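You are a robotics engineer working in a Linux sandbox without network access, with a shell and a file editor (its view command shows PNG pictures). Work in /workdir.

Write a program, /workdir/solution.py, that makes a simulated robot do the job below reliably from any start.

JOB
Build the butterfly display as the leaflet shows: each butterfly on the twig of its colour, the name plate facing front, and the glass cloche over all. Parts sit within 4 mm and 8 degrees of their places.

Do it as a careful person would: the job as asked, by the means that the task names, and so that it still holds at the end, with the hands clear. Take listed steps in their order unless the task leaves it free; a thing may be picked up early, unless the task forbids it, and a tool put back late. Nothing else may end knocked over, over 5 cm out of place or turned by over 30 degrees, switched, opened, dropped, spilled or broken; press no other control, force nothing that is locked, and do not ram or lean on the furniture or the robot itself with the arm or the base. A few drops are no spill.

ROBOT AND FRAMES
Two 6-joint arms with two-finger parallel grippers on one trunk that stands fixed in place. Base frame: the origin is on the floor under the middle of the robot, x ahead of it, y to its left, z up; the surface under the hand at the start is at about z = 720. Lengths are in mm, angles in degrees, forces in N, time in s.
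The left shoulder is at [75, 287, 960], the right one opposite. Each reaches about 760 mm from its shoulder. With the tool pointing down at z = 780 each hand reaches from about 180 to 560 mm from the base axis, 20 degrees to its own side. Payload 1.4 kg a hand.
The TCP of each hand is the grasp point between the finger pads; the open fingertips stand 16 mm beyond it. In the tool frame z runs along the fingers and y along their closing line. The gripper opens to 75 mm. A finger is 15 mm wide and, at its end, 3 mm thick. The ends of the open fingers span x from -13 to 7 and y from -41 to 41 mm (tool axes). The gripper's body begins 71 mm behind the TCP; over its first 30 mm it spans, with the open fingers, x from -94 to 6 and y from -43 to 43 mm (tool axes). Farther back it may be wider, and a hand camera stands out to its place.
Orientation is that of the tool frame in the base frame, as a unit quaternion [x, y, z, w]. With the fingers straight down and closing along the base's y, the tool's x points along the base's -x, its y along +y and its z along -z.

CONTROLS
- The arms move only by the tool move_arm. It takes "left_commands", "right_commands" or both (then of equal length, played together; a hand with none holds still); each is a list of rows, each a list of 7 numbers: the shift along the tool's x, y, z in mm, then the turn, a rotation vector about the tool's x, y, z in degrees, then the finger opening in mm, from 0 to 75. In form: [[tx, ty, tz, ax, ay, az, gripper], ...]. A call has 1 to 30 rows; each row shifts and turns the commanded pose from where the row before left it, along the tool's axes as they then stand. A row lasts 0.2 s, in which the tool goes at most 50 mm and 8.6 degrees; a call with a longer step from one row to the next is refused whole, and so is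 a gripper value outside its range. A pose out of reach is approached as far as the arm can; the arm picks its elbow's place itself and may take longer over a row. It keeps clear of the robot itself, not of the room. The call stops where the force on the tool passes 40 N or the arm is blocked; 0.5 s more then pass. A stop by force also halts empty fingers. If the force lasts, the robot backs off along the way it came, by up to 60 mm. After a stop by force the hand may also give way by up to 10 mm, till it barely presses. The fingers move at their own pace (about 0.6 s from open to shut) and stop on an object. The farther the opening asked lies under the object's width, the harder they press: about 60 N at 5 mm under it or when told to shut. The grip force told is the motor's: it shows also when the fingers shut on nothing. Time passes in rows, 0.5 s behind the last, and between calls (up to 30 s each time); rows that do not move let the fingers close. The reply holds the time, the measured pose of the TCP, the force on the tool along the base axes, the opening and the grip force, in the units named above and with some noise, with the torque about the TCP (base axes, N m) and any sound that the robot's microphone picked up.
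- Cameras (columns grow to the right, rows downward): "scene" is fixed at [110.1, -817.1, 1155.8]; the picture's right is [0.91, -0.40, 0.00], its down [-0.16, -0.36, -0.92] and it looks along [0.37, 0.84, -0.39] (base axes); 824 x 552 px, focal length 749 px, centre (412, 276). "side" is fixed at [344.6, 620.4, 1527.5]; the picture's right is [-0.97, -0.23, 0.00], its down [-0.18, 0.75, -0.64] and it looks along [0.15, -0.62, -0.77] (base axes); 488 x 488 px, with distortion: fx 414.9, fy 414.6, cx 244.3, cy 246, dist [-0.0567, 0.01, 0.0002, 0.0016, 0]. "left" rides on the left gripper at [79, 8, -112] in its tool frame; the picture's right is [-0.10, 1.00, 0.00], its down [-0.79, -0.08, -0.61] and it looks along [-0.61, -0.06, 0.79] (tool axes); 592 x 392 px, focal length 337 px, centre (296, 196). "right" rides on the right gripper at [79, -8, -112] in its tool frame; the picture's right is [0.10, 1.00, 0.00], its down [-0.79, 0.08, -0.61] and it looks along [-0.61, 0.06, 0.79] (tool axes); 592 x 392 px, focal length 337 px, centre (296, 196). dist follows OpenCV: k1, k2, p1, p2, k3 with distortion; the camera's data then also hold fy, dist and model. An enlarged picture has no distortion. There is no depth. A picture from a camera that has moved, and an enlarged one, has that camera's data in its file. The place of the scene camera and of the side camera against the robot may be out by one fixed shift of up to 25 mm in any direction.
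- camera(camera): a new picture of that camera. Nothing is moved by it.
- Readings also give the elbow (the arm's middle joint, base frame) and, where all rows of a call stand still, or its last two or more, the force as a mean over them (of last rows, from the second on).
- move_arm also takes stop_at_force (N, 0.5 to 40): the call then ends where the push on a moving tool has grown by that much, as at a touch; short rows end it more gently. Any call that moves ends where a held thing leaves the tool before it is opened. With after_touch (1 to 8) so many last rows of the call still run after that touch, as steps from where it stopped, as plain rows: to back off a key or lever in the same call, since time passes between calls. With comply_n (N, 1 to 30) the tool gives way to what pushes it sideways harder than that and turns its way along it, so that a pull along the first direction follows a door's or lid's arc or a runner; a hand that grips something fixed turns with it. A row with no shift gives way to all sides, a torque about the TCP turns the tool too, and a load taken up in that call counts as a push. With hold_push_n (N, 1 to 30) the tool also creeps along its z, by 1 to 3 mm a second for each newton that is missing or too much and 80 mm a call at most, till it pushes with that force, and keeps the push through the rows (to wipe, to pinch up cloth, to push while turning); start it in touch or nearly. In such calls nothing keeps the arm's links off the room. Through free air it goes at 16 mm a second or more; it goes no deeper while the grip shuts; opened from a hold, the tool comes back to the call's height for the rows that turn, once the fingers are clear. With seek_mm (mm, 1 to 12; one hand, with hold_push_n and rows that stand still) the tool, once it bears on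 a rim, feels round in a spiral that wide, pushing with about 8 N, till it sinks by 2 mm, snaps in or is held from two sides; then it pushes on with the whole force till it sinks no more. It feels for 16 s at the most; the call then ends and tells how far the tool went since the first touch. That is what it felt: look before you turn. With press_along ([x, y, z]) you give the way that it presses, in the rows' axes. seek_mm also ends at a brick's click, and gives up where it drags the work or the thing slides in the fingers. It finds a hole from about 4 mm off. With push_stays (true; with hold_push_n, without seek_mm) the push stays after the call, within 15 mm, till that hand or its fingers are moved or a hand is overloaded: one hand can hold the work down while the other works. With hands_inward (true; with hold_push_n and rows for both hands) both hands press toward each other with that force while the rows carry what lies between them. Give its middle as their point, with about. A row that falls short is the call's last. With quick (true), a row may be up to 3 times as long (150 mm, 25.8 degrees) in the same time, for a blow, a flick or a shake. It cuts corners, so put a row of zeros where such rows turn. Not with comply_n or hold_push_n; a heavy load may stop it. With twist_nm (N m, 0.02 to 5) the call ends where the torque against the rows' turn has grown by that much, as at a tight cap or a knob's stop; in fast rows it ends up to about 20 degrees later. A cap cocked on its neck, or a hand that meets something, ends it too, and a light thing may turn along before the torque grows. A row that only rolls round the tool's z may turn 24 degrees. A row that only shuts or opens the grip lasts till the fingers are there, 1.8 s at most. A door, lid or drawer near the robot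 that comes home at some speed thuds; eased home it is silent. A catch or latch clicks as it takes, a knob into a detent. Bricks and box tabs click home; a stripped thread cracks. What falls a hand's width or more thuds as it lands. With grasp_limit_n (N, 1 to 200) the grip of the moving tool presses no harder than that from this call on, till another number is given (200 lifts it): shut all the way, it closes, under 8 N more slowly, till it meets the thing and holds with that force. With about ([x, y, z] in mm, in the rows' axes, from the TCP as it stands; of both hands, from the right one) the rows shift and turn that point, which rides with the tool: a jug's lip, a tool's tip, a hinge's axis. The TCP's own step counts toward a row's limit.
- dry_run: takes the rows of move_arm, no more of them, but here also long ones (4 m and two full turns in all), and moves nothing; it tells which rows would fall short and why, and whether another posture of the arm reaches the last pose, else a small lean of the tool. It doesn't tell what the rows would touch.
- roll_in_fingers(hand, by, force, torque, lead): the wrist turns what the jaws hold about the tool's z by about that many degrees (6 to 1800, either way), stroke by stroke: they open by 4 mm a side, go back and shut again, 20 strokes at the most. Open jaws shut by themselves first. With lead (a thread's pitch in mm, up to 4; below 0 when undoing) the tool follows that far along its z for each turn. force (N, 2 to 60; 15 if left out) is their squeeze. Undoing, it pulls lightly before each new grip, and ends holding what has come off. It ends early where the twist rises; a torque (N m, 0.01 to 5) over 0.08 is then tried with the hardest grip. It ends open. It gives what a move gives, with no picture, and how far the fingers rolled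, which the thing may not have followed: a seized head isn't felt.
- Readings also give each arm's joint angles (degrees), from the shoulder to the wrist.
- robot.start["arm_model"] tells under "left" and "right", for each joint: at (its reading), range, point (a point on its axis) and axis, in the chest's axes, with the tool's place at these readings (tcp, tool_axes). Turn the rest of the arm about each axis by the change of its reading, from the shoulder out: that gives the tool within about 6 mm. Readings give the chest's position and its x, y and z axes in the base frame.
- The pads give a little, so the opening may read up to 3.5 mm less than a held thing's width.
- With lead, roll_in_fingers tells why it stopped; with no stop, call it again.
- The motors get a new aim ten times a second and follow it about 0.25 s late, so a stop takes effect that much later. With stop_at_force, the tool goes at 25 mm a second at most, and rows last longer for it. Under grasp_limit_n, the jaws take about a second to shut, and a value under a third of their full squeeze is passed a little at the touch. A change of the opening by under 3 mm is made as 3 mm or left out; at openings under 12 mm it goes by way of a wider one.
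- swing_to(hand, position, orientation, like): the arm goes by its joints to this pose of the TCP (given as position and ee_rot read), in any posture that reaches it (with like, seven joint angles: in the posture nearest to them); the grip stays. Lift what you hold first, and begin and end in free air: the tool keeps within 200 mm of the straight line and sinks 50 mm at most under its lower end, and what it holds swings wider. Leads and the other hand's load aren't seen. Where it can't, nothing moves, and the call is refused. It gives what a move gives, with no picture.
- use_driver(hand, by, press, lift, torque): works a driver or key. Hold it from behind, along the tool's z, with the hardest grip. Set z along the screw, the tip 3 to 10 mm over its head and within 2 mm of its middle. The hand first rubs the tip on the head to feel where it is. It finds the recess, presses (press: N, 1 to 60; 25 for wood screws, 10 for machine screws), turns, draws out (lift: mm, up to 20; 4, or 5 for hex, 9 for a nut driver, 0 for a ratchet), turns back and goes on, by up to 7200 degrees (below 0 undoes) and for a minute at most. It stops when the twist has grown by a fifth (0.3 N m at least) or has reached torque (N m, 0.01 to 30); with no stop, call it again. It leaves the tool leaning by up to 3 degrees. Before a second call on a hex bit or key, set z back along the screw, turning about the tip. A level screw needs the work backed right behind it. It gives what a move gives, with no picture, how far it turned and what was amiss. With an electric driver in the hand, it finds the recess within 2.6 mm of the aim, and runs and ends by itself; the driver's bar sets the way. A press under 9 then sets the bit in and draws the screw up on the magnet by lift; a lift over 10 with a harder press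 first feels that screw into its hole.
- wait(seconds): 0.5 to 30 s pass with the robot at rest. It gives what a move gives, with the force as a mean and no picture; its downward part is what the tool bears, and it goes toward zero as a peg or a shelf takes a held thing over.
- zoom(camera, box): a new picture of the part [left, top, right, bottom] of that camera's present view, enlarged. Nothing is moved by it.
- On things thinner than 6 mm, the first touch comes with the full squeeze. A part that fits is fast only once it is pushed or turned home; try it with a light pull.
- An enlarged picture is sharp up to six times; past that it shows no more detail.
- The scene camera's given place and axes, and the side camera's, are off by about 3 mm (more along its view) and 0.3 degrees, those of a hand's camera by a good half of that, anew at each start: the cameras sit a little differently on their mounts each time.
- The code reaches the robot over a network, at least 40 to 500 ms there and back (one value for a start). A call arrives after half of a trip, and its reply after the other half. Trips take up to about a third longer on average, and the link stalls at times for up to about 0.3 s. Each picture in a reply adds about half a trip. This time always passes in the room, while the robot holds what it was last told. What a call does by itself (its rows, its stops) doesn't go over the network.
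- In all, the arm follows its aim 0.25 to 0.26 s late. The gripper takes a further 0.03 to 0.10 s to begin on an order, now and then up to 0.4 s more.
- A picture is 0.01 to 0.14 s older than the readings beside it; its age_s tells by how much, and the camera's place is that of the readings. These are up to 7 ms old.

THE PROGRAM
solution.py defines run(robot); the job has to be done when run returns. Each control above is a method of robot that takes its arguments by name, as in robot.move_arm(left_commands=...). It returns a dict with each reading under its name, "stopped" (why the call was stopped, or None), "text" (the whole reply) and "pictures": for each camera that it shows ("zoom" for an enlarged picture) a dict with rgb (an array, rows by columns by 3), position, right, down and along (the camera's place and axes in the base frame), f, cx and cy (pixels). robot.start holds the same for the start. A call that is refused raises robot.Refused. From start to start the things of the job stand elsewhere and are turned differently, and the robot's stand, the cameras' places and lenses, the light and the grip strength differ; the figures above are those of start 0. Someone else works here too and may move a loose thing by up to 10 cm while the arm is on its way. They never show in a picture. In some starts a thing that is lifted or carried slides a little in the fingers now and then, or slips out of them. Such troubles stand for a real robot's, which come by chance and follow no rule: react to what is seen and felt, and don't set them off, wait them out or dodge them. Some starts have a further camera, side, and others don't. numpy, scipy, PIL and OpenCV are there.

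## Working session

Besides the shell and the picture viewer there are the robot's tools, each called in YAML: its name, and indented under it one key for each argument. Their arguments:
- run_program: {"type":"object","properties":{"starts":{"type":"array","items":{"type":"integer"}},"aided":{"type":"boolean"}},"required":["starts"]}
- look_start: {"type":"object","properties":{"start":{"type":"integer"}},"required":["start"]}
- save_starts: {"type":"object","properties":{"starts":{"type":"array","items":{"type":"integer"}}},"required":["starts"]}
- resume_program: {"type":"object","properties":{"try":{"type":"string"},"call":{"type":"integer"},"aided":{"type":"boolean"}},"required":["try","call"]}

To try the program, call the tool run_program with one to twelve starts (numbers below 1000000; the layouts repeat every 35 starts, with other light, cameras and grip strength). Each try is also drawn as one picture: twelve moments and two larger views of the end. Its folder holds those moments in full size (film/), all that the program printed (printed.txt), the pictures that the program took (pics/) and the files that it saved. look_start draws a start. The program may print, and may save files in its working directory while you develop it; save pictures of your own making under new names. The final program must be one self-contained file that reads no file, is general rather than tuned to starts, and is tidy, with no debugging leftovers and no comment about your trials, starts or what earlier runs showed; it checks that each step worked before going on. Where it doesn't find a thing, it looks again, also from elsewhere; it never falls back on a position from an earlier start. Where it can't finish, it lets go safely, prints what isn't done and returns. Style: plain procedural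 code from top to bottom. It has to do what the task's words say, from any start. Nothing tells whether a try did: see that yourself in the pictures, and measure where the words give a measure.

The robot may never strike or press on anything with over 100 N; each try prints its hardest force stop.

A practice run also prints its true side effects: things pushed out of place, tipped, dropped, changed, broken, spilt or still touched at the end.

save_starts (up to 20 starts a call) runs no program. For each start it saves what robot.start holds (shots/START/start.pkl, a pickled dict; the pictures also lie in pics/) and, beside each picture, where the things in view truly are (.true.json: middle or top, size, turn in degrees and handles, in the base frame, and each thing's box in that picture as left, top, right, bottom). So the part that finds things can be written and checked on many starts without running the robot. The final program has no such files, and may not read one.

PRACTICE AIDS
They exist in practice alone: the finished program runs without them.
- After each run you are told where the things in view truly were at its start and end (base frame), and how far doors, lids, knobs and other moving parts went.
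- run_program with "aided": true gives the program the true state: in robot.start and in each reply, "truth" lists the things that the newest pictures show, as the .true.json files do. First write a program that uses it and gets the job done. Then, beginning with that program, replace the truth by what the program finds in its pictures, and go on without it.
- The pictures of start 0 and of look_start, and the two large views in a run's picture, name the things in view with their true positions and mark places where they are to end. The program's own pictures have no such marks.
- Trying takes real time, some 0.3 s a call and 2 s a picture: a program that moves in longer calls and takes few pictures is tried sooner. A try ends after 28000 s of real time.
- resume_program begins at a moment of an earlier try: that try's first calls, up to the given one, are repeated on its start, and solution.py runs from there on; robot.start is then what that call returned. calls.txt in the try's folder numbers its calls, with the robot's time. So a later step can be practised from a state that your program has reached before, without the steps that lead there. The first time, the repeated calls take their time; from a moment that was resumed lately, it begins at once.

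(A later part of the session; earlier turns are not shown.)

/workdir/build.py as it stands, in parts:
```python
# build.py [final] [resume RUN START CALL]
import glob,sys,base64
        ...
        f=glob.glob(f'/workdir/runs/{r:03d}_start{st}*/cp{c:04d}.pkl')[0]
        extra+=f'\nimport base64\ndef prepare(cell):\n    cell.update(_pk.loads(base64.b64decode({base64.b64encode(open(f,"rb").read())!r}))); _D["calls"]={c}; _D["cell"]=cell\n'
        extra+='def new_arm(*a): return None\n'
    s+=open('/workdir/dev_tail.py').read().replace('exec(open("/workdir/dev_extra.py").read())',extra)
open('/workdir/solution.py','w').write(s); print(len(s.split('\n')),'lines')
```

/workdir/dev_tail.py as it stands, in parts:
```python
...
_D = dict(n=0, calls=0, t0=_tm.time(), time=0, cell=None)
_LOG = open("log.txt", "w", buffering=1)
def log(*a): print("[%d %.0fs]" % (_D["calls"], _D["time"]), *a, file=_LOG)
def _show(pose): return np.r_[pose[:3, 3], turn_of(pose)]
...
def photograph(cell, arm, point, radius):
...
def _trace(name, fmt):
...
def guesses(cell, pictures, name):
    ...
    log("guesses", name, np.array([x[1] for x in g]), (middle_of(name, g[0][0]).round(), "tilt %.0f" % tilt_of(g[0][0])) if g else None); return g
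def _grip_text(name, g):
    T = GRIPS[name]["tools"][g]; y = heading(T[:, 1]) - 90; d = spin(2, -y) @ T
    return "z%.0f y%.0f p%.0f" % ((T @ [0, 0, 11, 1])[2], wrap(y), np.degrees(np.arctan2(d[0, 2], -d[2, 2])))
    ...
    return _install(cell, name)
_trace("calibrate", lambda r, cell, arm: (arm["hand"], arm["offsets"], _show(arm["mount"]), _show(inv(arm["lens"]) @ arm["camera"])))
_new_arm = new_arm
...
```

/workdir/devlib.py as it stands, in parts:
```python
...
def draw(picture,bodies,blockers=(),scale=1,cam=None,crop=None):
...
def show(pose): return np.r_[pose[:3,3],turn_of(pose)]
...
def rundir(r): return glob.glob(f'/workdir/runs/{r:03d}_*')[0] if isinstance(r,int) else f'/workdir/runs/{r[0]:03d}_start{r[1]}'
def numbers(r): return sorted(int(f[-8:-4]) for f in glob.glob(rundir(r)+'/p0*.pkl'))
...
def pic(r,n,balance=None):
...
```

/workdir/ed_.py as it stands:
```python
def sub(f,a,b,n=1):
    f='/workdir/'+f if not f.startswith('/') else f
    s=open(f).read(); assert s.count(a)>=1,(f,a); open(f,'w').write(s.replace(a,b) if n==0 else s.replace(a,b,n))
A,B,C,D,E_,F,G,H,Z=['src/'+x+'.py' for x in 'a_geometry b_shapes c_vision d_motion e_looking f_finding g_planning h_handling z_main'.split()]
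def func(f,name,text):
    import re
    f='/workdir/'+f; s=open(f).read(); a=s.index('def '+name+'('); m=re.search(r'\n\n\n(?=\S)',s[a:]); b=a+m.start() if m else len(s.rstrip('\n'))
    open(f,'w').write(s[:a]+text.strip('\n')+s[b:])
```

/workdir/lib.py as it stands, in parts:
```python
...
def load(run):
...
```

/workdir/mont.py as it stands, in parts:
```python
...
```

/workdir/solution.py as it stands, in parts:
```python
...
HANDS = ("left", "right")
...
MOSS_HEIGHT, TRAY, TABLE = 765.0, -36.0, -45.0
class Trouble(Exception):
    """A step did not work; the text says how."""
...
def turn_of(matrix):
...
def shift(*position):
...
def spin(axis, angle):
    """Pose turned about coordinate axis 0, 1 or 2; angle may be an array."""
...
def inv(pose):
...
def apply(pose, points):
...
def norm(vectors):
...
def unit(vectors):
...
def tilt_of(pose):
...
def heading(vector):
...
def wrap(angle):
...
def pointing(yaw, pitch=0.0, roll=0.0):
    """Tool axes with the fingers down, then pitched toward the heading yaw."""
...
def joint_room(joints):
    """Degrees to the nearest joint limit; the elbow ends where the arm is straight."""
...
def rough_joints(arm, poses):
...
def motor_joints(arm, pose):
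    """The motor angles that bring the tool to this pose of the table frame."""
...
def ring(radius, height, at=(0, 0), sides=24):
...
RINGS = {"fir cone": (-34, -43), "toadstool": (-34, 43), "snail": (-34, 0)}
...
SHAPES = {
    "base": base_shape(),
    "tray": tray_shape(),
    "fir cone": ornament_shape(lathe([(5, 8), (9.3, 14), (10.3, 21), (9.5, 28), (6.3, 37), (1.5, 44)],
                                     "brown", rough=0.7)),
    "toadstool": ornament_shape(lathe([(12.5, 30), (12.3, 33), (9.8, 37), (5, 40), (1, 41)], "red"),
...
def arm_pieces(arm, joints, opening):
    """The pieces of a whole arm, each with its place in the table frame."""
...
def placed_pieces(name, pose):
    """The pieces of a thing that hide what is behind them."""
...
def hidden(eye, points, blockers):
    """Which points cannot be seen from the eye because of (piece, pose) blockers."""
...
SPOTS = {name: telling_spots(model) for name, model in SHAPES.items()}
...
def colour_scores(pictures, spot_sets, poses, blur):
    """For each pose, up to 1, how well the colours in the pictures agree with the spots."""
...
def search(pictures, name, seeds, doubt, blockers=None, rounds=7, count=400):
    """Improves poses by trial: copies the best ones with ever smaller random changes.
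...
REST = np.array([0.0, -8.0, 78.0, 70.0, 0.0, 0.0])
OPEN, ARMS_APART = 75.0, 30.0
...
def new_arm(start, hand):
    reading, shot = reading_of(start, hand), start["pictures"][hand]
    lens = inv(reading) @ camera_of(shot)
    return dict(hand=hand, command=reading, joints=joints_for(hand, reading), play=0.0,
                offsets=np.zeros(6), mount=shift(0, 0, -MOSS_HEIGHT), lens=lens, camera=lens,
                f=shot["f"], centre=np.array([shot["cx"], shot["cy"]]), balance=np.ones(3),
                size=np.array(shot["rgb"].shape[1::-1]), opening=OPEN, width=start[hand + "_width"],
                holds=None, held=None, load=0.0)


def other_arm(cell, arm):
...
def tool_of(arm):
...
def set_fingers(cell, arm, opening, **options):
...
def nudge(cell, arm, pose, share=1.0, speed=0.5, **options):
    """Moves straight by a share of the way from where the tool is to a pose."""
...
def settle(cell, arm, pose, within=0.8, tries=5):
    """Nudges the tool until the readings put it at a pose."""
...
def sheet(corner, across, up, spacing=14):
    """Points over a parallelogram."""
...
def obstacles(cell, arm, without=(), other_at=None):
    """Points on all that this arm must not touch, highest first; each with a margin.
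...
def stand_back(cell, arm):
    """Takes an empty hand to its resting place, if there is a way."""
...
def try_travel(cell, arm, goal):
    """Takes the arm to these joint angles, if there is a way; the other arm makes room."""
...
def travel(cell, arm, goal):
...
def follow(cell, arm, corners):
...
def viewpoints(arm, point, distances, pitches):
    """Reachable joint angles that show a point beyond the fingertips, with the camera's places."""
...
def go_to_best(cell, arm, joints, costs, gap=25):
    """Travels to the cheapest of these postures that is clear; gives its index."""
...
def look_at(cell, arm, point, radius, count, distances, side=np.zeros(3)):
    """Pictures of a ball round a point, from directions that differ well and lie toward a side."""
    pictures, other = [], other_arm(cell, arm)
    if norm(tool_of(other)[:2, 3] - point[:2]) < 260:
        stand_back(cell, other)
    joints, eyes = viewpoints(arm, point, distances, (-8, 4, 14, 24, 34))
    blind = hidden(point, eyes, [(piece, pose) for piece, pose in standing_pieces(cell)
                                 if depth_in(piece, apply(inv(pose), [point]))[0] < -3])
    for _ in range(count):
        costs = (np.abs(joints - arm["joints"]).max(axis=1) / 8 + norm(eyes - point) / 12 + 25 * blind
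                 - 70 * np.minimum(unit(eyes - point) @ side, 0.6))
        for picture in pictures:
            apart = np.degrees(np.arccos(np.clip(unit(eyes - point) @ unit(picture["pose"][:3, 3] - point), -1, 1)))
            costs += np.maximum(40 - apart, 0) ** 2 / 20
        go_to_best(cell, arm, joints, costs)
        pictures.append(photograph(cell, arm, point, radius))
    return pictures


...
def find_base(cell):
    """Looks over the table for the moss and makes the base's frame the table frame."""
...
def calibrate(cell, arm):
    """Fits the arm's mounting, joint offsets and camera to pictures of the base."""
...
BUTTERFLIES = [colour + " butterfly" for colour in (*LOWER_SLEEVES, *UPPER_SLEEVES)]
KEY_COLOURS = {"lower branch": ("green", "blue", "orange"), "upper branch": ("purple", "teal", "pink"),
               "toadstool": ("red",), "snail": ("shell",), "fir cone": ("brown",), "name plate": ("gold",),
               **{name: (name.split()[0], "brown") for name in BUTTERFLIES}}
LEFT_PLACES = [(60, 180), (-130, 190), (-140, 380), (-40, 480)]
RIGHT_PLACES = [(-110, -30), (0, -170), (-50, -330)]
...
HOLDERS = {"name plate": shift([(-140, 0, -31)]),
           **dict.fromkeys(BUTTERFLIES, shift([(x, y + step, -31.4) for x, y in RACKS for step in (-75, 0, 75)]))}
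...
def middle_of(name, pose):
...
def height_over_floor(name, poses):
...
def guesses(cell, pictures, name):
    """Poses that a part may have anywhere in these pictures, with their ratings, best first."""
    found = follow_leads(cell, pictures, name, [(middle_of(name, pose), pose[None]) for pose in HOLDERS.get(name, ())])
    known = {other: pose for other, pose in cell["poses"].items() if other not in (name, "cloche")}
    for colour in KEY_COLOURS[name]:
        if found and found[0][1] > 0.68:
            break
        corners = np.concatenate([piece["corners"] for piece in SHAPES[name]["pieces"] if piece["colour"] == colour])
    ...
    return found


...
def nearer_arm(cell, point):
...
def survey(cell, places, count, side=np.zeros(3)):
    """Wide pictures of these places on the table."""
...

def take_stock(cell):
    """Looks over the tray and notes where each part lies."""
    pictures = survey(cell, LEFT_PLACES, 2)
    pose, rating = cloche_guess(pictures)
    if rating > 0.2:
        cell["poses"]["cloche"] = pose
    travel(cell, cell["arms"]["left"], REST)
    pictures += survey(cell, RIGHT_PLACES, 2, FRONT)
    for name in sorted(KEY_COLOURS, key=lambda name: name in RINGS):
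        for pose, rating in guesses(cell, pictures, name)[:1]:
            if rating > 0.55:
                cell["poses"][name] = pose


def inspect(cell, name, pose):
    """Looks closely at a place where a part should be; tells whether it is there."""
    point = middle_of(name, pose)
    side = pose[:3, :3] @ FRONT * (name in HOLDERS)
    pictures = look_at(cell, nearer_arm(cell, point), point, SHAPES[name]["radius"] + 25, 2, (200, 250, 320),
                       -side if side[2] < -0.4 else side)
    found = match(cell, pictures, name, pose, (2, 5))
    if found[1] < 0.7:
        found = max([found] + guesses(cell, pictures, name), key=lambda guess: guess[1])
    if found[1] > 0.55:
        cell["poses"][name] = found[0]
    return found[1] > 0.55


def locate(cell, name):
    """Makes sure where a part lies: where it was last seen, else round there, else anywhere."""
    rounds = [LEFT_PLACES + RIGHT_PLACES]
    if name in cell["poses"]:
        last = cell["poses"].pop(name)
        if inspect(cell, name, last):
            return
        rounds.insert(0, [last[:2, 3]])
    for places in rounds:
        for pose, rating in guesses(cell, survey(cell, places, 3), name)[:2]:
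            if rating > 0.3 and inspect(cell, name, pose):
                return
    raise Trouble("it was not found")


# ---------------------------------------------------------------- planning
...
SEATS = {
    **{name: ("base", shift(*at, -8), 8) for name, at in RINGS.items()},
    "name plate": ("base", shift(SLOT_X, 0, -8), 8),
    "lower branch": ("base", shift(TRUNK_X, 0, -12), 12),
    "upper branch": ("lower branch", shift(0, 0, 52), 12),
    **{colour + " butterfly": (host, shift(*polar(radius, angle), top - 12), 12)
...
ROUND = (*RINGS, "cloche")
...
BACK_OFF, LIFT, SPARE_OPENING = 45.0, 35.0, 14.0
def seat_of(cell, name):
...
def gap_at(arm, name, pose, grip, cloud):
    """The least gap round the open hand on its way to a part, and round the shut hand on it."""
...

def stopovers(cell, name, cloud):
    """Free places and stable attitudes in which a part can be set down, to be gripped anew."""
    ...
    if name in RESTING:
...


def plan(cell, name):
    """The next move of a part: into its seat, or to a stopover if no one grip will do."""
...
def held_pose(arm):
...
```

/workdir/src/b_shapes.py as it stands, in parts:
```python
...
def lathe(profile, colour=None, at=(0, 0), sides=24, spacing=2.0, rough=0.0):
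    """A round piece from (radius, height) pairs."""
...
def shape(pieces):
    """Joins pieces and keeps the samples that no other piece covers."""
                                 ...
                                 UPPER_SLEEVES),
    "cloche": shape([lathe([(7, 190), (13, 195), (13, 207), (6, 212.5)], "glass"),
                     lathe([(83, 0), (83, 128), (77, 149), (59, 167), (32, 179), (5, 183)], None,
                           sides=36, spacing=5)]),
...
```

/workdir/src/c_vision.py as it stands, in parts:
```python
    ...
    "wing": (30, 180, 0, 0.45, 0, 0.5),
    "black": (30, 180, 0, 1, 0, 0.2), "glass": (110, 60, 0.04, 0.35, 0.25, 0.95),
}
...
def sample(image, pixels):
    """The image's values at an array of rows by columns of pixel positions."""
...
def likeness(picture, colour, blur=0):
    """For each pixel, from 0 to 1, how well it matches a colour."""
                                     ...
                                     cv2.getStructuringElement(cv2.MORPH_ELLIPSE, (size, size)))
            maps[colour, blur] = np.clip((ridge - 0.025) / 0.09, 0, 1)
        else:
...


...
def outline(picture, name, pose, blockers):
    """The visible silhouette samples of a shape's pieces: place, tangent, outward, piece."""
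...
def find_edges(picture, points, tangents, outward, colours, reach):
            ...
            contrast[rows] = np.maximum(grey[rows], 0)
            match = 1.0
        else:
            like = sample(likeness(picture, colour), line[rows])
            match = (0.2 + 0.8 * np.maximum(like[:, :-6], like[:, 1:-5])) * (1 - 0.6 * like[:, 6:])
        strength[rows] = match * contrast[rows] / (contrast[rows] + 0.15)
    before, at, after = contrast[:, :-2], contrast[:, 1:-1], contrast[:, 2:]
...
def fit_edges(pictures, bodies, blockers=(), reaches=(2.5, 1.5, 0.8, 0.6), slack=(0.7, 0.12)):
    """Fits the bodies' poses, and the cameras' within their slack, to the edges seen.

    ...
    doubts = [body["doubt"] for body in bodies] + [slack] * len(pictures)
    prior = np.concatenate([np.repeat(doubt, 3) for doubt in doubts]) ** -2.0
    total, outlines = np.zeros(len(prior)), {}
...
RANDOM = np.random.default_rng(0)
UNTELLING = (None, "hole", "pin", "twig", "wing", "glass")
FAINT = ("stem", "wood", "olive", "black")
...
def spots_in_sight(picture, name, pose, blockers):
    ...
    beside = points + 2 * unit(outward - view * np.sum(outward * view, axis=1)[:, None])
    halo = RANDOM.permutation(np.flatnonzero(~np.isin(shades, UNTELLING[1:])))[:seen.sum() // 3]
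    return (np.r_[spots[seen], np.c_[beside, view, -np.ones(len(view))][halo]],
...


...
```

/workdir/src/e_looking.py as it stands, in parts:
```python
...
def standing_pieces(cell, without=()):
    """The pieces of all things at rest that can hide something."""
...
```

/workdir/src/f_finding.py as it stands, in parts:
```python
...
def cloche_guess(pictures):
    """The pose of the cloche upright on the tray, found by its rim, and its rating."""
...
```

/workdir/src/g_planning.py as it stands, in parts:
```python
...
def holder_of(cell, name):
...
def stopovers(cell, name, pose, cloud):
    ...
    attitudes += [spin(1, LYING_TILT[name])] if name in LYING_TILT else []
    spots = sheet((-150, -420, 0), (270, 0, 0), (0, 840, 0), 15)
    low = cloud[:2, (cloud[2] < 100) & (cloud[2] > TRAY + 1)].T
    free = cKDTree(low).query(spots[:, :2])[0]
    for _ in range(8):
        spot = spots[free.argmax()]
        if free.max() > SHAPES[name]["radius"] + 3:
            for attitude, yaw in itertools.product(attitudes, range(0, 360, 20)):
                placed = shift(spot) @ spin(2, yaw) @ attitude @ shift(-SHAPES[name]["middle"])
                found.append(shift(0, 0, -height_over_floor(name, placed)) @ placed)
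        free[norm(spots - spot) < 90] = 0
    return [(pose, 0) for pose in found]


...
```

```bash
cd /workdir && ls runs/016_start7 | grep -v "^p0\|^cp" ; python3 - <<'EOF'
from ed_ import *
sub(B,'''    "cloche": shape([lathe([(7, 190), (13, 195), (13, 207), (6, 212.5)], "glass"),''','''    "cloche": shape([lathe([(7, 190), (13, 195), (13, 207), (6, 212.5)]),
                     lathe([(81.75, 0.47), (81.75, 0.53)], "rim", sides=90, spacing=4),''')
sub(B,'''                     lathe([(83, 0), (83, 128),''','''                     lathe([(83, 1), (83, 128),''')
sub(C,'''            maps[colour, blur] = np.clip((ridge - 0.025) / 0.09, 0, 1)''','''            maps[colour, blur] = np.tanh(np.maximum(ridge - 0.025, 0) / 0.08)''')
sub(C,'''            match = 1.0
        else:''','''            match = 1.0
        elif colour == "rim":
            contrast[rows] = sample(likeness(picture, colour, 1), line[rows])[:, 3:-3] / 3
            match = 1.0
        else:''')
sub(C,'''np.concatenate([np.repeat(doubt, 3) for doubt in doubts])''','''np.concatenate([np.repeat(doubt, 6 // len(doubt)) for doubt in doubts])''')
sub(C,''', "glass": (110, 60, 0.04, 0.35, 0.25, 0.95),''',''',''')
sub(C,'''"wing", "glass")''','''"wing")''')
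sub(C,'''    halo = RANDOM.permutation(np.flatnonzero(~np.isin(shades, UNTELLING[1:])))[:seen.sum() // 3]''','''    halo = RANDOM.permutation(np.flatnonzero(~np.isin(shades, [*UNTELLING[1:], "rim"])))[:seen.sum() // 3]''')
EOF
cat > t.py <<'EOF'
from devlib import *
ims=[]
for r in ((16,7),(16,0),(16,9)):
    cell=pickle.load(open(sorted(glob.glob(rundir(r)+'/cp*'))[0],'rb')); n0=int(sorted(glob.glob(rundir(r)+'/cp*'))[0][-8:-4])
    N=[n for n in numbers(r) if n<=n0][-14:-6]; P=[pic(r,n) for n in N]
    t=time.time(); pose,rt=cloche_guess(P); print(show(pose),rt,time.time()-t)
    for p in P:
        b=dict(name='cloche',pose=pose,doubt=(3,3,0.5,.3,.3,.3)); cams,_=fit_edges([p],[b],standing_pieces(cell),slack=(.3,.05))
        print('  ',p['n'],show(b['pose']),round(b['support'],2),len(outline(p,'cloche',pose,[])[0]))
        if r[1]==7 and b['support']>.2 and len(ims)<3: ims.append(draw(p,[b],cam=cams[0]))
    print(match(cell,P[2:6],'cloche',pose,(3,3,0.5,.3,.3,.3))[1])
cv2.imwrite('v/a.png',np.hstack(ims))
EOF
python3 t.py
```

```text
calls.txt
film
film.png
log.pkl
log.txt
pics
printed.txt
solution.py
[ 57.88 350.96 -37.37   0.     0.     0.  ] 0.36731542654194715 1.5382485389709473
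   51 [ 55.69 351.94 -37.49  -0.33   0.18  -0.  ] 0.83 154
   53 [ 63.15 352.67 -37.23  -0.17  -0.11   0.  ] 0.8 159
   55 [ 56.99 350.95 -37.4    0.03   0.05  -0.  ] 0.59 34
   57 [ 57.77 350.77 -37.36  -0.05   0.14  -0.  ] 0.75 122
   59 [ 58.95 350.58 -37.3    0.13   0.19   0.  ] 0.79 182
   61 [ 56.97 350.76 -37.15  -0.03   0.14  -0.  ] 0.83 119
   63 [ 58.67 351.35 -37.24   0.28   0.18   0.  ] 0.82 182
   65 [ 57.85 350.96 -37.49   0.41   0.32  -0.  ] 0.79 182
0.6016903354334361
[ 54.66 351.27 -35.86   0.     0.     0.  ] 0.39558847782500234 1.340137004852295
   49 [ 55.11 351.32 -36.06  -0.13   0.44  -0.  ] 0.8 112
   51 [ 55.14 352.09 -36.15  -0.17   0.09  -0.  ] 0.77 167
   53 [ 54.62 350.83 -35.93  -0.22   0.16   0.  ] 0.65 94
   55 [ 56.41 350.77 -35.92   0.05   0.02   0.  ] 0.75 120
   57 [ 55.92 351.99 -36.04   0.03   0.21   0.  ] 0.82 155
   59 [ 53.23 351.21 -35.99  -0.17   0.14  -0.  ] 0.73 68
   61 [ 55.65 350.9  -35.87  -0.11   0.17   0.  ] 0.85 127
   63 [ 55.18 350.61 -36.24   0.41   0.39   0.  ] 0.79 153
0.5972236357500081
[ 59.46 350.51 -35.25   0.     0.     0.  ] 0.34620471936154096 1.3126847743988037
   54 [ 57.01 351.03 -35.45  -0.22   0.27   0.  ] 0.81 172
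   56 [ 56.79 350.39 -35.55  -0.3    0.19   0.  ] 0.83 171
   58 [ 57.08 351.12 -35.43  -0.19   0.23   0.  ] 0.7 182
   60 [ 57.79 350.56 -35.38   0.04   0.27  -0.  ] 0.84 94
   62 [ 60.62 350.53 -35.23   0.15   0.11   0.  ] 0.75 182
   64 [ 59.39 352.15 -34.93   0.05   0.08  -0.  ] 0.83 117
   66 [ 61.09 350.97 -34.87   0.19   0.04   0.  ] 0.78 175
   68 [ 61.17 349.16 -35.2    0.22   0.16   0.  ] 0.78 167
0.6219454586526797
```

View /workdir/v/a.png

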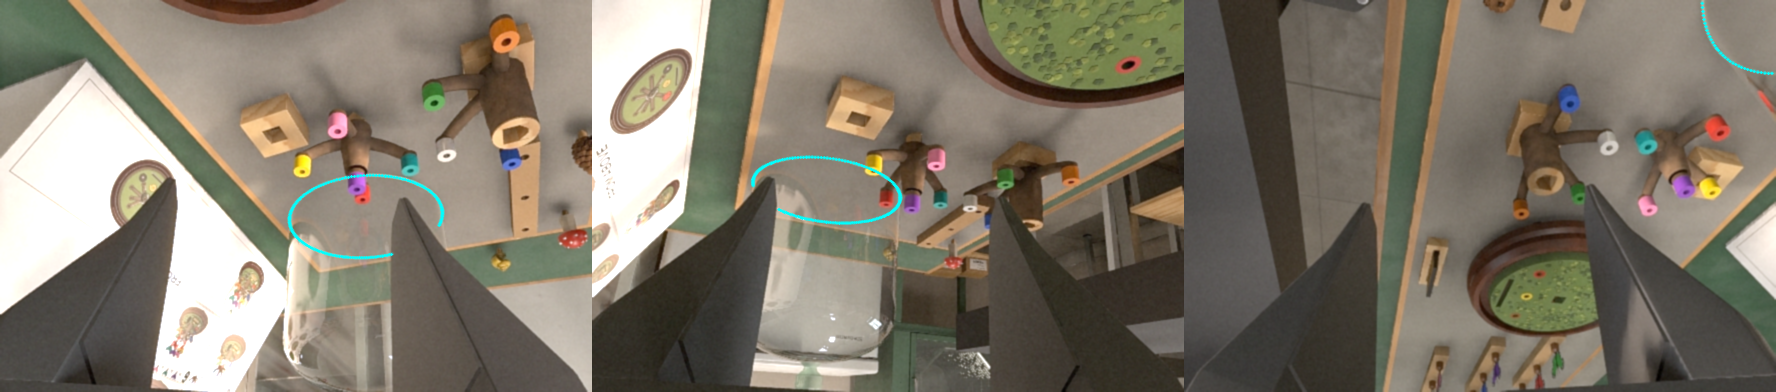

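```bash
cd /workdir && cat > src/h_handling.py <<'EOF'


# ---------------------------------------------------------------- handling

HOVER, SQUEEZE, CLOCHE_MASS = 12.0, 40, 0.35


def check_hold(cell, arm):
    """Notices when the fingers have lost their part, and notes where that was."""
    if arm["holds"] and not max(arm["gripped"] - 5, 1.5) < arm["width"] < arm["gripped"] + 5:
        cell["hints"][arm["holds"]] = tool_of(arm)[:2, 3]
        arm.update(holds=None, load=0.0)
        raise Trouble("it is not in the fingers")


def back_off(cell, arm):
    """Opens the fingers a little and draws the hand back along them."""
    set_fingers(cell, arm, min(max(arm["width"], arm["gripped"]) + SPARE_OPENING - 2, OPEN))
    tool = tool_of(arm)
    for back, speed in ((14, 0.15), (BACK_OFF, 0.4)):
        nudge(cell, arm, tool @ shift(0, 0, -back), speed=speed)


def lift(cell, arm, height):
    """Raises the held part straight up, slowly at first."""
    tool = tool_of(arm)
    for step, speed in ((16, 0.15), *((each, 0.3) for each in np.linspace(0, height, int(height / 45) + 2)[1:])):
        nudge(cell, arm, shift(0, 0, step) @ tool, speed=speed)
        check_hold(cell, arm)


def take(cell, name, move):
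    """Grips a part as planned, with last looks on the way, and lifts it."""
    arm, pose = cell["arms"][move["hand"]], cell["poses"][name]
    aim = inv(pose) @ move["start"]
    grip = aim @ move["tool"]
    arm.update(opening=min(move["width"] + SPARE_OPENING, OPEN), gripped=move["width"])
    travel(cell, arm, motor_joints(arm, pose @ grip @ shift(0, 0, -BACK_OFF)))
    for back in (BACK_OFF, 20):
        settle(cell, arm, pose @ grip @ shift(0, 0, -back), 2.5)
        if name == "cloche":
            photograph(cell, arm, apply(pose, (0, 0, 195)), 40)
            continue
        picture = photograph(cell, arm, middle_of(name, pose), SHAPES[name]["radius"] + 8)
        pose, rating = match(cell, [picture], name, pose, (1.5, 2))
        if rating < 0.3:
            raise Trouble("it is no longer where it was")
    cell["poses"][name] = pose
    settle(cell, arm, pose @ grip @ shift(0, 0, -7), 1.5, 2)
    settle(cell, arm, pose @ grip, 1.0)
    held = inv(tool_of(arm)) @ pose @ aim
    set_fingers(cell, arm, 0.0, grasp_limit_n=SQUEEZE)
    if not max(move["width"] - 4.5, 1.5) < arm["width"] < move["width"] + 4:
        back_off(cell, arm)
        raise Trouble("the fingers did not shut on it")
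    arm.update(holds=name, held=held, gripped=arm["width"], load=CLOCHE_MASS * (name == "cloche"))
    cell["poses"].pop(name)
    lift(cell, arm, CLOCHE_LIFT if name == "cloche" else LIFT)


def watch(cell, arm, points, distances):
    """Brings the other hand's camera to where it sees these points from the side."""
    watcher, middle = other_arm(cell, arm), points.mean(axis=0)
    joints, eyes = viewpoints(watcher, middle, distances, (0, 12, 24, 34, 44, 54))
    blockers = standing_pieces(cell) + arm_pieces(arm, arm["joints"], arm["width"])
    blockers += placed_pieces(arm["holds"], held_pose(arm))
    blind = np.mean([hidden(point, eyes, blockers) for point in points], axis=0)
    own = unit((tool_of(arm) @ arm["camera"])[:3, 3] - middle)
    steep = unit(eyes - middle)[:, 2] * (-25 if arm["load"] else 10)
    costs = (60 * blind + 25 * (unit(eyes - middle) @ own) ** 2 + norm(eyes - middle) / 25 + steep
             + np.abs(joints - watcher["joints"]).max(axis=1) / 15)
    go_to_best(cell, watcher, joints, costs, 35)


def pictures_of(cell, name, point):
    """Pictures of a part by both hands' cameras from where they are."""
    return [photograph(cell, arm, point, SHAPES[name]["radius"] + 25) for arm in cell["arms"].values()]


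def measure(cell, arm, host, place):
    """Sees how the part sits in the fingers and where its host is; gives the change in mm and degrees."""
    name, before = arm["holds"], held_pose(arm)
    point = (middle_of(name, before) + (cell["poses"][host] @ place)[:3, 3]) / 2
    pictures = pictures_of(cell, name, point if name != "cloche" else before[:3, 3] / 2)
    doubt = (2, 2, 2, 4, 4, 0.2 if name in BUTTERFLIES else 4) if name != "cloche" else (3, 1.5)
    pose, rating = match(cell, pictures, name, before, doubt, host)
    if rating < 0.3:
        raise Trouble("it does not sit in the fingers as expected")
    arm["held"] = inv(tool_of(arm)) @ pose
    change = inv(before) @ pose
    return norm(change[:3, 3]), tilt_of(change)


def over(cell, arm, host, place, height):
    """The tool's pose that has the held part at a height over a place on a host."""
    return shift(0, 0, height) @ cell["poses"][host] @ place @ inv(arm["held"])


def line_up(cell, arm, host, place, entry):
    """Brings the held part just over a place on a host, as both cameras see it."""
    travel(cell, arm, motor_joints(arm, over(cell, arm, host, place, entry + HOVER + 8)))
    settle(cell, arm, over(cell, arm, host, place, entry + HOVER), 2.5, 2)
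    watch(cell, arm, np.r_[apply(cell["poses"][host] @ place, ring(4, entry + 1, sides=5)),
                           apply(held_pose(arm), [(0, 0, -1), (0, 0, -5)])], (230, 280, 340, 420))
    for index in range(5):
        distance, angle = measure(cell, arm, host, place)
        if angle > 10:
            raise Trouble("it has turned in the fingers")
        if index and distance < 1 and angle < 1.5:
            break
        settle(cell, arm, over(cell, arm, host, place, entry + 5), 1.2, 4)


def sink(cell, arm, goal, entry):
    """Feels for the hole with the held part and lowers it in; tells whether it went down."""
    def offset():
        return held_pose(arm)[:3, 3] - goal[:3, 3]

    def aim(height, share=1.0, aside=(0, 0)):
        nudge(cell, arm, shift(*aside, height) @ goal @ inv(arm["held"]), share, 0.1)
        check_hold(cell, arm)

    for _ in range(4):
        for index in range(10):
            if norm(offset()[:2]) < 0.45 + 0.07 * index and entry - 0.5 < offset()[2] < entry + 4:
                break
            aim(entry + 2, 0.75)
        for share in (1.0, 0.8, 0.6):
            if offset()[2] > entry - 2.8:
                aim(entry - 4.5, share)
        if offset()[2] < entry - 2.8:
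            for _ in range(3):
                if offset()[2] > 0.8:
                    aim(0, aside=offset()[:2] / 2)
            return offset()[2] < 2
        aim(entry + 4)
    return False


def lower_cloche(cell, arm, place):
    """Lowers the cloche over the display by steps, each after a look at its rim."""
    travel(cell, arm, motor_joints(arm, over(cell, arm, "base", place, CLOCHE_LIFT - 12)))
    for height in (CLOCHE_LIFT - 15, 160, 130, 104, 76, 48, 24):
        settle(cell, arm, over(cell, arm, "base", place, height), 1.5, 4)
        watch(cell, arm, apply(held_pose(arm), ring(82, 0, sides=12)) * (1, 1, 0.7), (340, 400, 460))
        for _ in range(3):
            distance, _ = measure(cell, arm, "base", place)
            if distance < 1.5:
                break
            settle(cell, arm, over(cell, arm, "base", place, height), 1.5, 4)
        check_hold(cell, arm)
    for height in (14, 5, 0, -1.5):
        settle(cell, arm, over(cell, arm, "base", place, height), 1.2, 2)


def let_go(cell, arm):
    cell["poses"][arm["holds"]] = held_pose(arm)
    arm.update(holds=None, load=0.0)
    back_off(cell, arm)


def put(cell, arm, move):
    """Takes the held part to the end of a planned move and lets go of it there."""
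    name = arm["holds"]
    host, entry = (SEATS[name][0], SEATS[name][2]) if move["final"] else ("tray", 0)
    place = inv(cell["poses"][host]) @ move["end"]
    if not move["final"] and tilt_of(place) < 1 and height_over_floor(name, place) > 2:
        entry = SEATS[name][2]
    if name == "cloche" and move["final"]:
        lower_cloche(cell, arm, place)
    else:
        line_up(cell, arm, host, place, entry)
        if not entry:
            settle(cell, arm, over(cell, arm, host, place, -0.5), 1, 3)
        elif not sink(cell, arm, cell["poses"][host] @ place, entry):
            raise Trouble("it does not go in")
    let_go(cell, arm)


def set_down(cell, arm):
    """Lays the held part on a free place of the tray as it is held, and lets go."""
    name, cloud = arm["holds"], obstacles(cell, arm)
    for spot in free_spots(cloud, 0):
        for yaw, pitch in itertools.product((0, 40, -40), (0, 20, 35)):
            tool = shift(spot) @ pointing(yaw, pitch)
            tool = shift(0, 0, max(-height_over_floor(name, tool @ arm["held"]), TRAY + 22)) @ tool
            if joint_room(rough_joints(arm, tool)) > 3 and gap_at(arm, tool, arm["width"], cloud) > 3:
                if try_travel(cell, arm, motor_joints(arm, shift(0, 0, 25) @ tool)):
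                    settle(cell, arm, tool, 1.5, 3)
                    return let_go(cell, arm)
    raise Trouble("there is no place to set it down")


def is_seated(cell, name):
    error = inv(seat_of(cell, name)) @ cell["poses"][name]
    askew = tilt_of(error) / 2 if name in ROUND else max(tilt_of(error) / 1.3, abs(turn_of(error)[2]))
    return norm(error[:3, 3]) < (3.5 if name == "cloche" else 2.5) and askew < 5


def seen_seated(cell, pictures, name):
    """Whether these pictures show a part in its seat."""
    pose, rating = match(cell, pictures, name, cell["poses"][name], (1.5, 3), SEATS[name][0])
    if rating > 0.4:
        cell["poses"][name] = pose
    return rating > 0.4 and is_seated(cell, name)


def install(cell, name):
    """Moves a part once, into its seat or toward it; tells whether it is then seen seated."""
    locate(cell, name)
    if is_seated(cell, name):
        return True
    move = plan(cell, name)
    arm = cell["arms"][move["hand"]]
    try:
        take(cell, name, move)
    except Trouble:
        check_hold(cell, arm)
        if not arm["holds"]:
            raise
    for attempt in range(6):
        try:
            move = plan(cell, name, regrip=attempt > 3) if attempt else move
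            put(cell, arm, move)
            return move["final"] and seen_seated(cell, pictures_of(cell, name, middle_of(name, move["end"])), name)
        except Trouble as trouble:
            check_hold(cell, arm)
            if not arm["holds"]:
                raise
            print("%s: %s; trying again" % (name, trouble))
            if norm(held_pose(arm)[:3, 3] - move["end"][:3, 3]) < 25:
                lift(cell, arm, 25)
    set_down(cell, arm)
    return False
EOF
cat > src/z_main.py <<'EOF'


# --------------------------------------------------------------------- job

STEPS = (("fir cone", "snail", "toadstool", "name plate"),
         ("lower branch",),
         ("blue butterfly", "white butterfly", "green butterfly", "orange butterfly"),
         ("upper branch",),
         ("pink butterfly", "yellow butterfly", "purple butterfly", "teal butterfly", "red butterfly"),
         ("cloche",))
TRIES = 12


def prepare(cell):
    """Finds the base, learns each arm's errors from it and looks where the parts are."""
    for arm in cell["arms"].values():
        follow(cell, arm, [arm["joints"], REST])
    find_base(cell)
    for hand in HANDS[::-1]:
        calibrate(cell, cell["arms"][hand])
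        stand_back(cell, cell["arms"][hand])
    take_stock(cell)


def review(cell):
    """Looks over the display from both sides; parts that are not seen seated are no longer done."""
    pictures = []
    for arm in cell["arms"].values():
        pictures += look_at(cell, arm, np.array([0.0, 0.0, 55.0]), 110, 2, (280, 340, 400))
    cell["done"] = [name for name in cell["done"] if seen_seated(cell, pictures, name)]


def complete(cell, names, tries):
    """Works on these parts until all are seated; a stubborn one waits while the others go in."""
    while any(name not in cell["done"] for name in names):
        name = min((name for name in names if name not in cell["done"]), key=lambda name: tries[name] // 4)
        if tries[name] >= TRIES:
            raise Trouble("the %s would not go into its place" % name)
        tries[name] += 1
        try:
            if install(cell, name):
                cell["done"].append(name)
        except Trouble as trouble:
            print("%s: %s" % (name, trouble))
            if holder_of(cell, name):
                raise


def run(robot):
    cell = dict(robot=robot, poses={}, hints={}, done=[],
                arms={hand: new_arm(robot.start, hand) for hand in HANDS})
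    tries, due = dict.fromkeys(SEATS, 0), []
    try:
        prepare(cell)
        for step in STEPS:
            due += step
            complete(cell, due, tries)
            if len(step) > 1:
                review(cell)
                complete(cell, due, tries)
    except Trouble as trouble:
        print("Stopped: %s." % trouble)
    for arm in cell["arms"].values():
        stand_back(cell, arm)
    missing = [name for step in STEPS for name in step if name not in cell["done"]]
    print("Not done: %s." % ", ".join(missing) if missing else "The display is complete.")
EOF
python3 - <<'EOF'
from ed_ import *
sub(G,'''    spots = sheet((-150, -420, 0), (270, 0, 0), (0, 840, 0), 15)
    low = cloud[:2, (cloud[2] < 100) & (cloud[2] > TRAY + 1)].T
    free = cKDTree(low).query(spots[:, :2])[0]
    for _ in range(8):
        spot = spots[free.argmax()]
        if free.max() > SHAPES[name]["radius"] + 3:
            for attitude, yaw in itertools.product(attitudes, range(0, 360, 20)):
                placed = shift(spot) @ spin(2, yaw) @ attitude @ shift(-SHAPES[name]["middle"])
                found.append(shift(0, 0, -height_over_floor(name, placed)) @ placed)
        free[norm(spots - spot) < 90] = 0
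''','''    for spot in free_spots(cloud, SHAPES[name]["radius"] + 3):
        for attitude, yaw in itertools.product(attitudes, range(0, 360, 20)):
            placed = shift(spot) @ spin(2, yaw) @ attitude @ shift(-SHAPES[name]["middle"])
            found.append(shift(0, 0, -height_over_floor(name, placed)) @ placed)
''')
sub(G,'''def stopovers(''','''def free_spots(cloud, radius):
    """Up to eight points of the tray, well apart, with more than this radius free round them."""
    spots, found = sheet((-150, -420, 0), (270, 0, 0), (0, 840, 0), 15), []
    free = cKDTree(cloud[:2, (cloud[2] < 100) & (cloud[2] > TRAY + 1)].T).query(spots[:, :2])[0]
    while len(found) < 8 and free.max() > radius:
        found.append(spots[free.argmax()])
        free[norm(spots - found[-1]) < 90] = 0
    return found


def stopovers(''')
sub(D,'holds=None, held=None, load=0.0)','holds=None, held=None, gripped=0.0, load=0.0)')
sub(F,'''    """Poses that a part may have anywhere in these pictures, with their ratings, best first."""
''','''    """Poses that a part may have anywhere in these pictures, with their ratings, best first."""
    if name == "cloche":
        return [cloche_guess(cell, pictures)]
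''')
func(F,'cloche_guess','''
def cloche_guess(cell, pictures):
    """The pose of the cloche upright on the tray, found by its rim, and its rating."""
    places = shift(sheet((-150, 100, TRAY), (330, 0, 0), (0, 430, 0), 4))
    scores = colour_scores(pictures, [SPOTS["cloche"]] * len(pictures), places, 3)
    pose, _ = search(pictures, "cloche", places[np.argsort(-scores)[:25]], (2, 2, 0.5, 0, 0, 0))
    return match(cell, pictures, "cloche", pose, STANDING)
''')
sub(F,'''FRONT = ''','''STANDING = (3, 3, 1, 0.1, 0.1, 0.1)
FRONT = ''')
func(F,'take_stock','''
def take_stock(cell):
    """Looks over the tray and notes where each part lies, or seems to."""
    pictures = survey(cell, LEFT_PLACES, 2)
    pose, rating = cloche_guess(cell, pictures)
    if rating > SURE - 0.1:
        cell["poses"]["cloche"] = pose
    pictures += survey(cell, RIGHT_PLACES, 2, FRONT)
    for name in sorted(KEY_COLOURS, key=lambda name: name in RINGS):
        for pose, rating in guesses(cell, pictures, name)[:1]:
            if rating > LIKELY:
                cell["poses"][name] = pose
''')
func(F,'inspect','''
def inspect(cell, name, pose):
    """Looks closely at a place where a part should be; tells whether it is there."""
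    point = middle_of(name, pose)
    arm, side = nearer_arm(cell, point), pose[:3, :3] @ FRONT * (name in HOLDERS)
    if name == "cloche":
        pictures = look_at(cell, arm, pose[:3, 3], 105, 3, (300, 350, 400))
    else:
        pictures = look_at(cell, arm, point, SHAPES[name]["radius"] + 25, 2, (200, 250, 320),
                           -side if side[2] < -0.4 else side)
    host = SEATS[name][0]
    near = host in cell["poses"] and norm(seat_of(cell, name)[:3, 3] - pose[:3, 3]) < 15
    found = match(cell, pictures, name, pose, STANDING if name == "cloche" else (2, 5), host if near else None)
    if found[1] < 0.7 and not (near and found[1] > SURE):
        found = max([found] + guesses(cell, pictures, name), key=lambda guess: guess[1])
    sure = found[1] > SURE - 0.1 * (name == "cloche")
    if sure:
        cell["poses"][name] = found[0]
    return sure
''')
func(F,'locate','''
def locate(cell, name):
    """Makes sure where a part lies: where it was last seen, else round there, else anywhere."""
    if name in cell["poses"]:
        last = cell["poses"].pop(name)
        cell["hints"][name] = middle_of(name, last)[:2]
        if inspect(cell, name, last):
            return
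    hint = cell["hints"].get(name, (-40, -250 if name in HOLDERS else 300))
    for place in [hint] + sorted(ALL_PLACES, key=lambda place: norm(np.subtract(place, hint))):
        for pose, rating in guesses(cell, survey(cell, [place], 3), name)[:2]:
            if rating > LIKELY and inspect(cell, name, pose):
                return
    raise Trouble("it was not found")
''')
sub(F,'''STANDING = ''','''ALL_PLACES = [(x, y) for x in (-150, 50) for y in range(-400, 501, 180)]
LIKELY, SURE = 0.38, 0.55
STANDING = ''')
sub(E_,'''    if norm(tool_of(other)[:2, 3] - point[:2]) < 260:''','''    if norm(tool_of(other)[:2, 3] - point[:2]) < 300:''')
s=open('dev_tail.py').read()
a=s.index('def _grip_text'); b=s.index('_trace("calibrate"')
s=s[:a]+'''def _grip_text(T):
    y = heading(T[:, 1]) - 90; d = spin(2, -y) @ T
    return "%s y%.0f p%.0f" % ((T @ [0, 0, 14, 1])[:3].round().astype(int), wrap(y), np.degrees(np.arctan2(d[0, 2], -d[2, 2])))
_trace("plan", lambda m, cell, name, regrip=False: "%s merit %.0f %s %s %s" % (name, m["merit"] + 20, m["hand"], _grip_text(m["tool"]), "" if m["final"] else "STOP %s" % _show(m["end"]).round()))
_trace("take", lambda r, cell, name, move: "width %.1f" % cell["arms"][move["hand"]]["width"])
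_trace("sink", lambda r, cell, arm, goal, entry: "%s %s" % (r, held_pose(arm)[:3, 3] - goal[:3, 3]))
_trace("is_seated", lambda r, cell, name: "%s %s %s" % (name, r, _show(inv(seat_of(cell, name)) @ cell["poses"][name]).round(1)))
for _n in ("put", "locate", "set_down", "review"): _trace(_n, lambda r, *a, **k: "")
_install = install
def install(cell, name):
    _pk.dump({k: v for k, v in cell.items() if k != "robot"}, open("cp%04d.pkl" % _D["calls"], "wb")); log("=====", name)
    return _install(cell, name)
_print = print
def print(*a, **k):
    if "file" not in k: log("PRINT", *a)
    _print(*a, **k)
'''+s[b:]
s=s.replace('def log(*a): print(','import builtins as _bi\ndef log(*a): _bi.print(').replace('_print = print','_print = _bi.print')
open('dev_tail.py','w').write(s)
sub('build.py','''_D["cell"]=cell\\n\'''','''_D["cell"]=cell\\n    for a in cell["arms"].values(): a.setdefault("gripped",0)\\n\'''')
EOF
python3 build.py resume 16 7 702 && python3 -c "
import os; os.chdir('/tmp'); exec(open('/workdir/solution.py').read())" && ls runs/016_start7/cp07* && tail -3 runs/016_start7/calls.txt | cut -c1-200; sed -n 700,704p runs/016_start7/calls.txt | cut -c1-150;  sed -n 1,2p runs/016_start7/calls.txt | cut -c1-150
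```

```text
700 1081.0 s zoom
701 1084.0 s move_arm
702 1084.4 s zoom
703 1090.5 s move_arm
704 1091.7 s move_arm
1 2.8 s move_arm
2 5.3 s move_armTraceback (most recent call last):
  File "/workdir/build.py", line 8, in <module>
    f=glob.glob(f'/workdir/runs/{r:03d}_start{st}*/cp{c:04d}.pkl')[0]
      ~~~~~~~~~~~~~~~~~~~~~~~~~~~~~~~~~~~~~~~~~~~~~~~~~~~~~~~~~~~~^^^
IndexError: list index out of range
```

```bash
cd /workdir && python3 build.py && (cd /tmp && time python3 -c "exec(open('/workdir/solution.py').read())") && python3 -m pyflakes solution.py 2>&1 | head
```

```text
1855 lines
python3.13: No module named pyflakes
real	0m3.194s
user	0m3.478s
sys	0m0.132s
```

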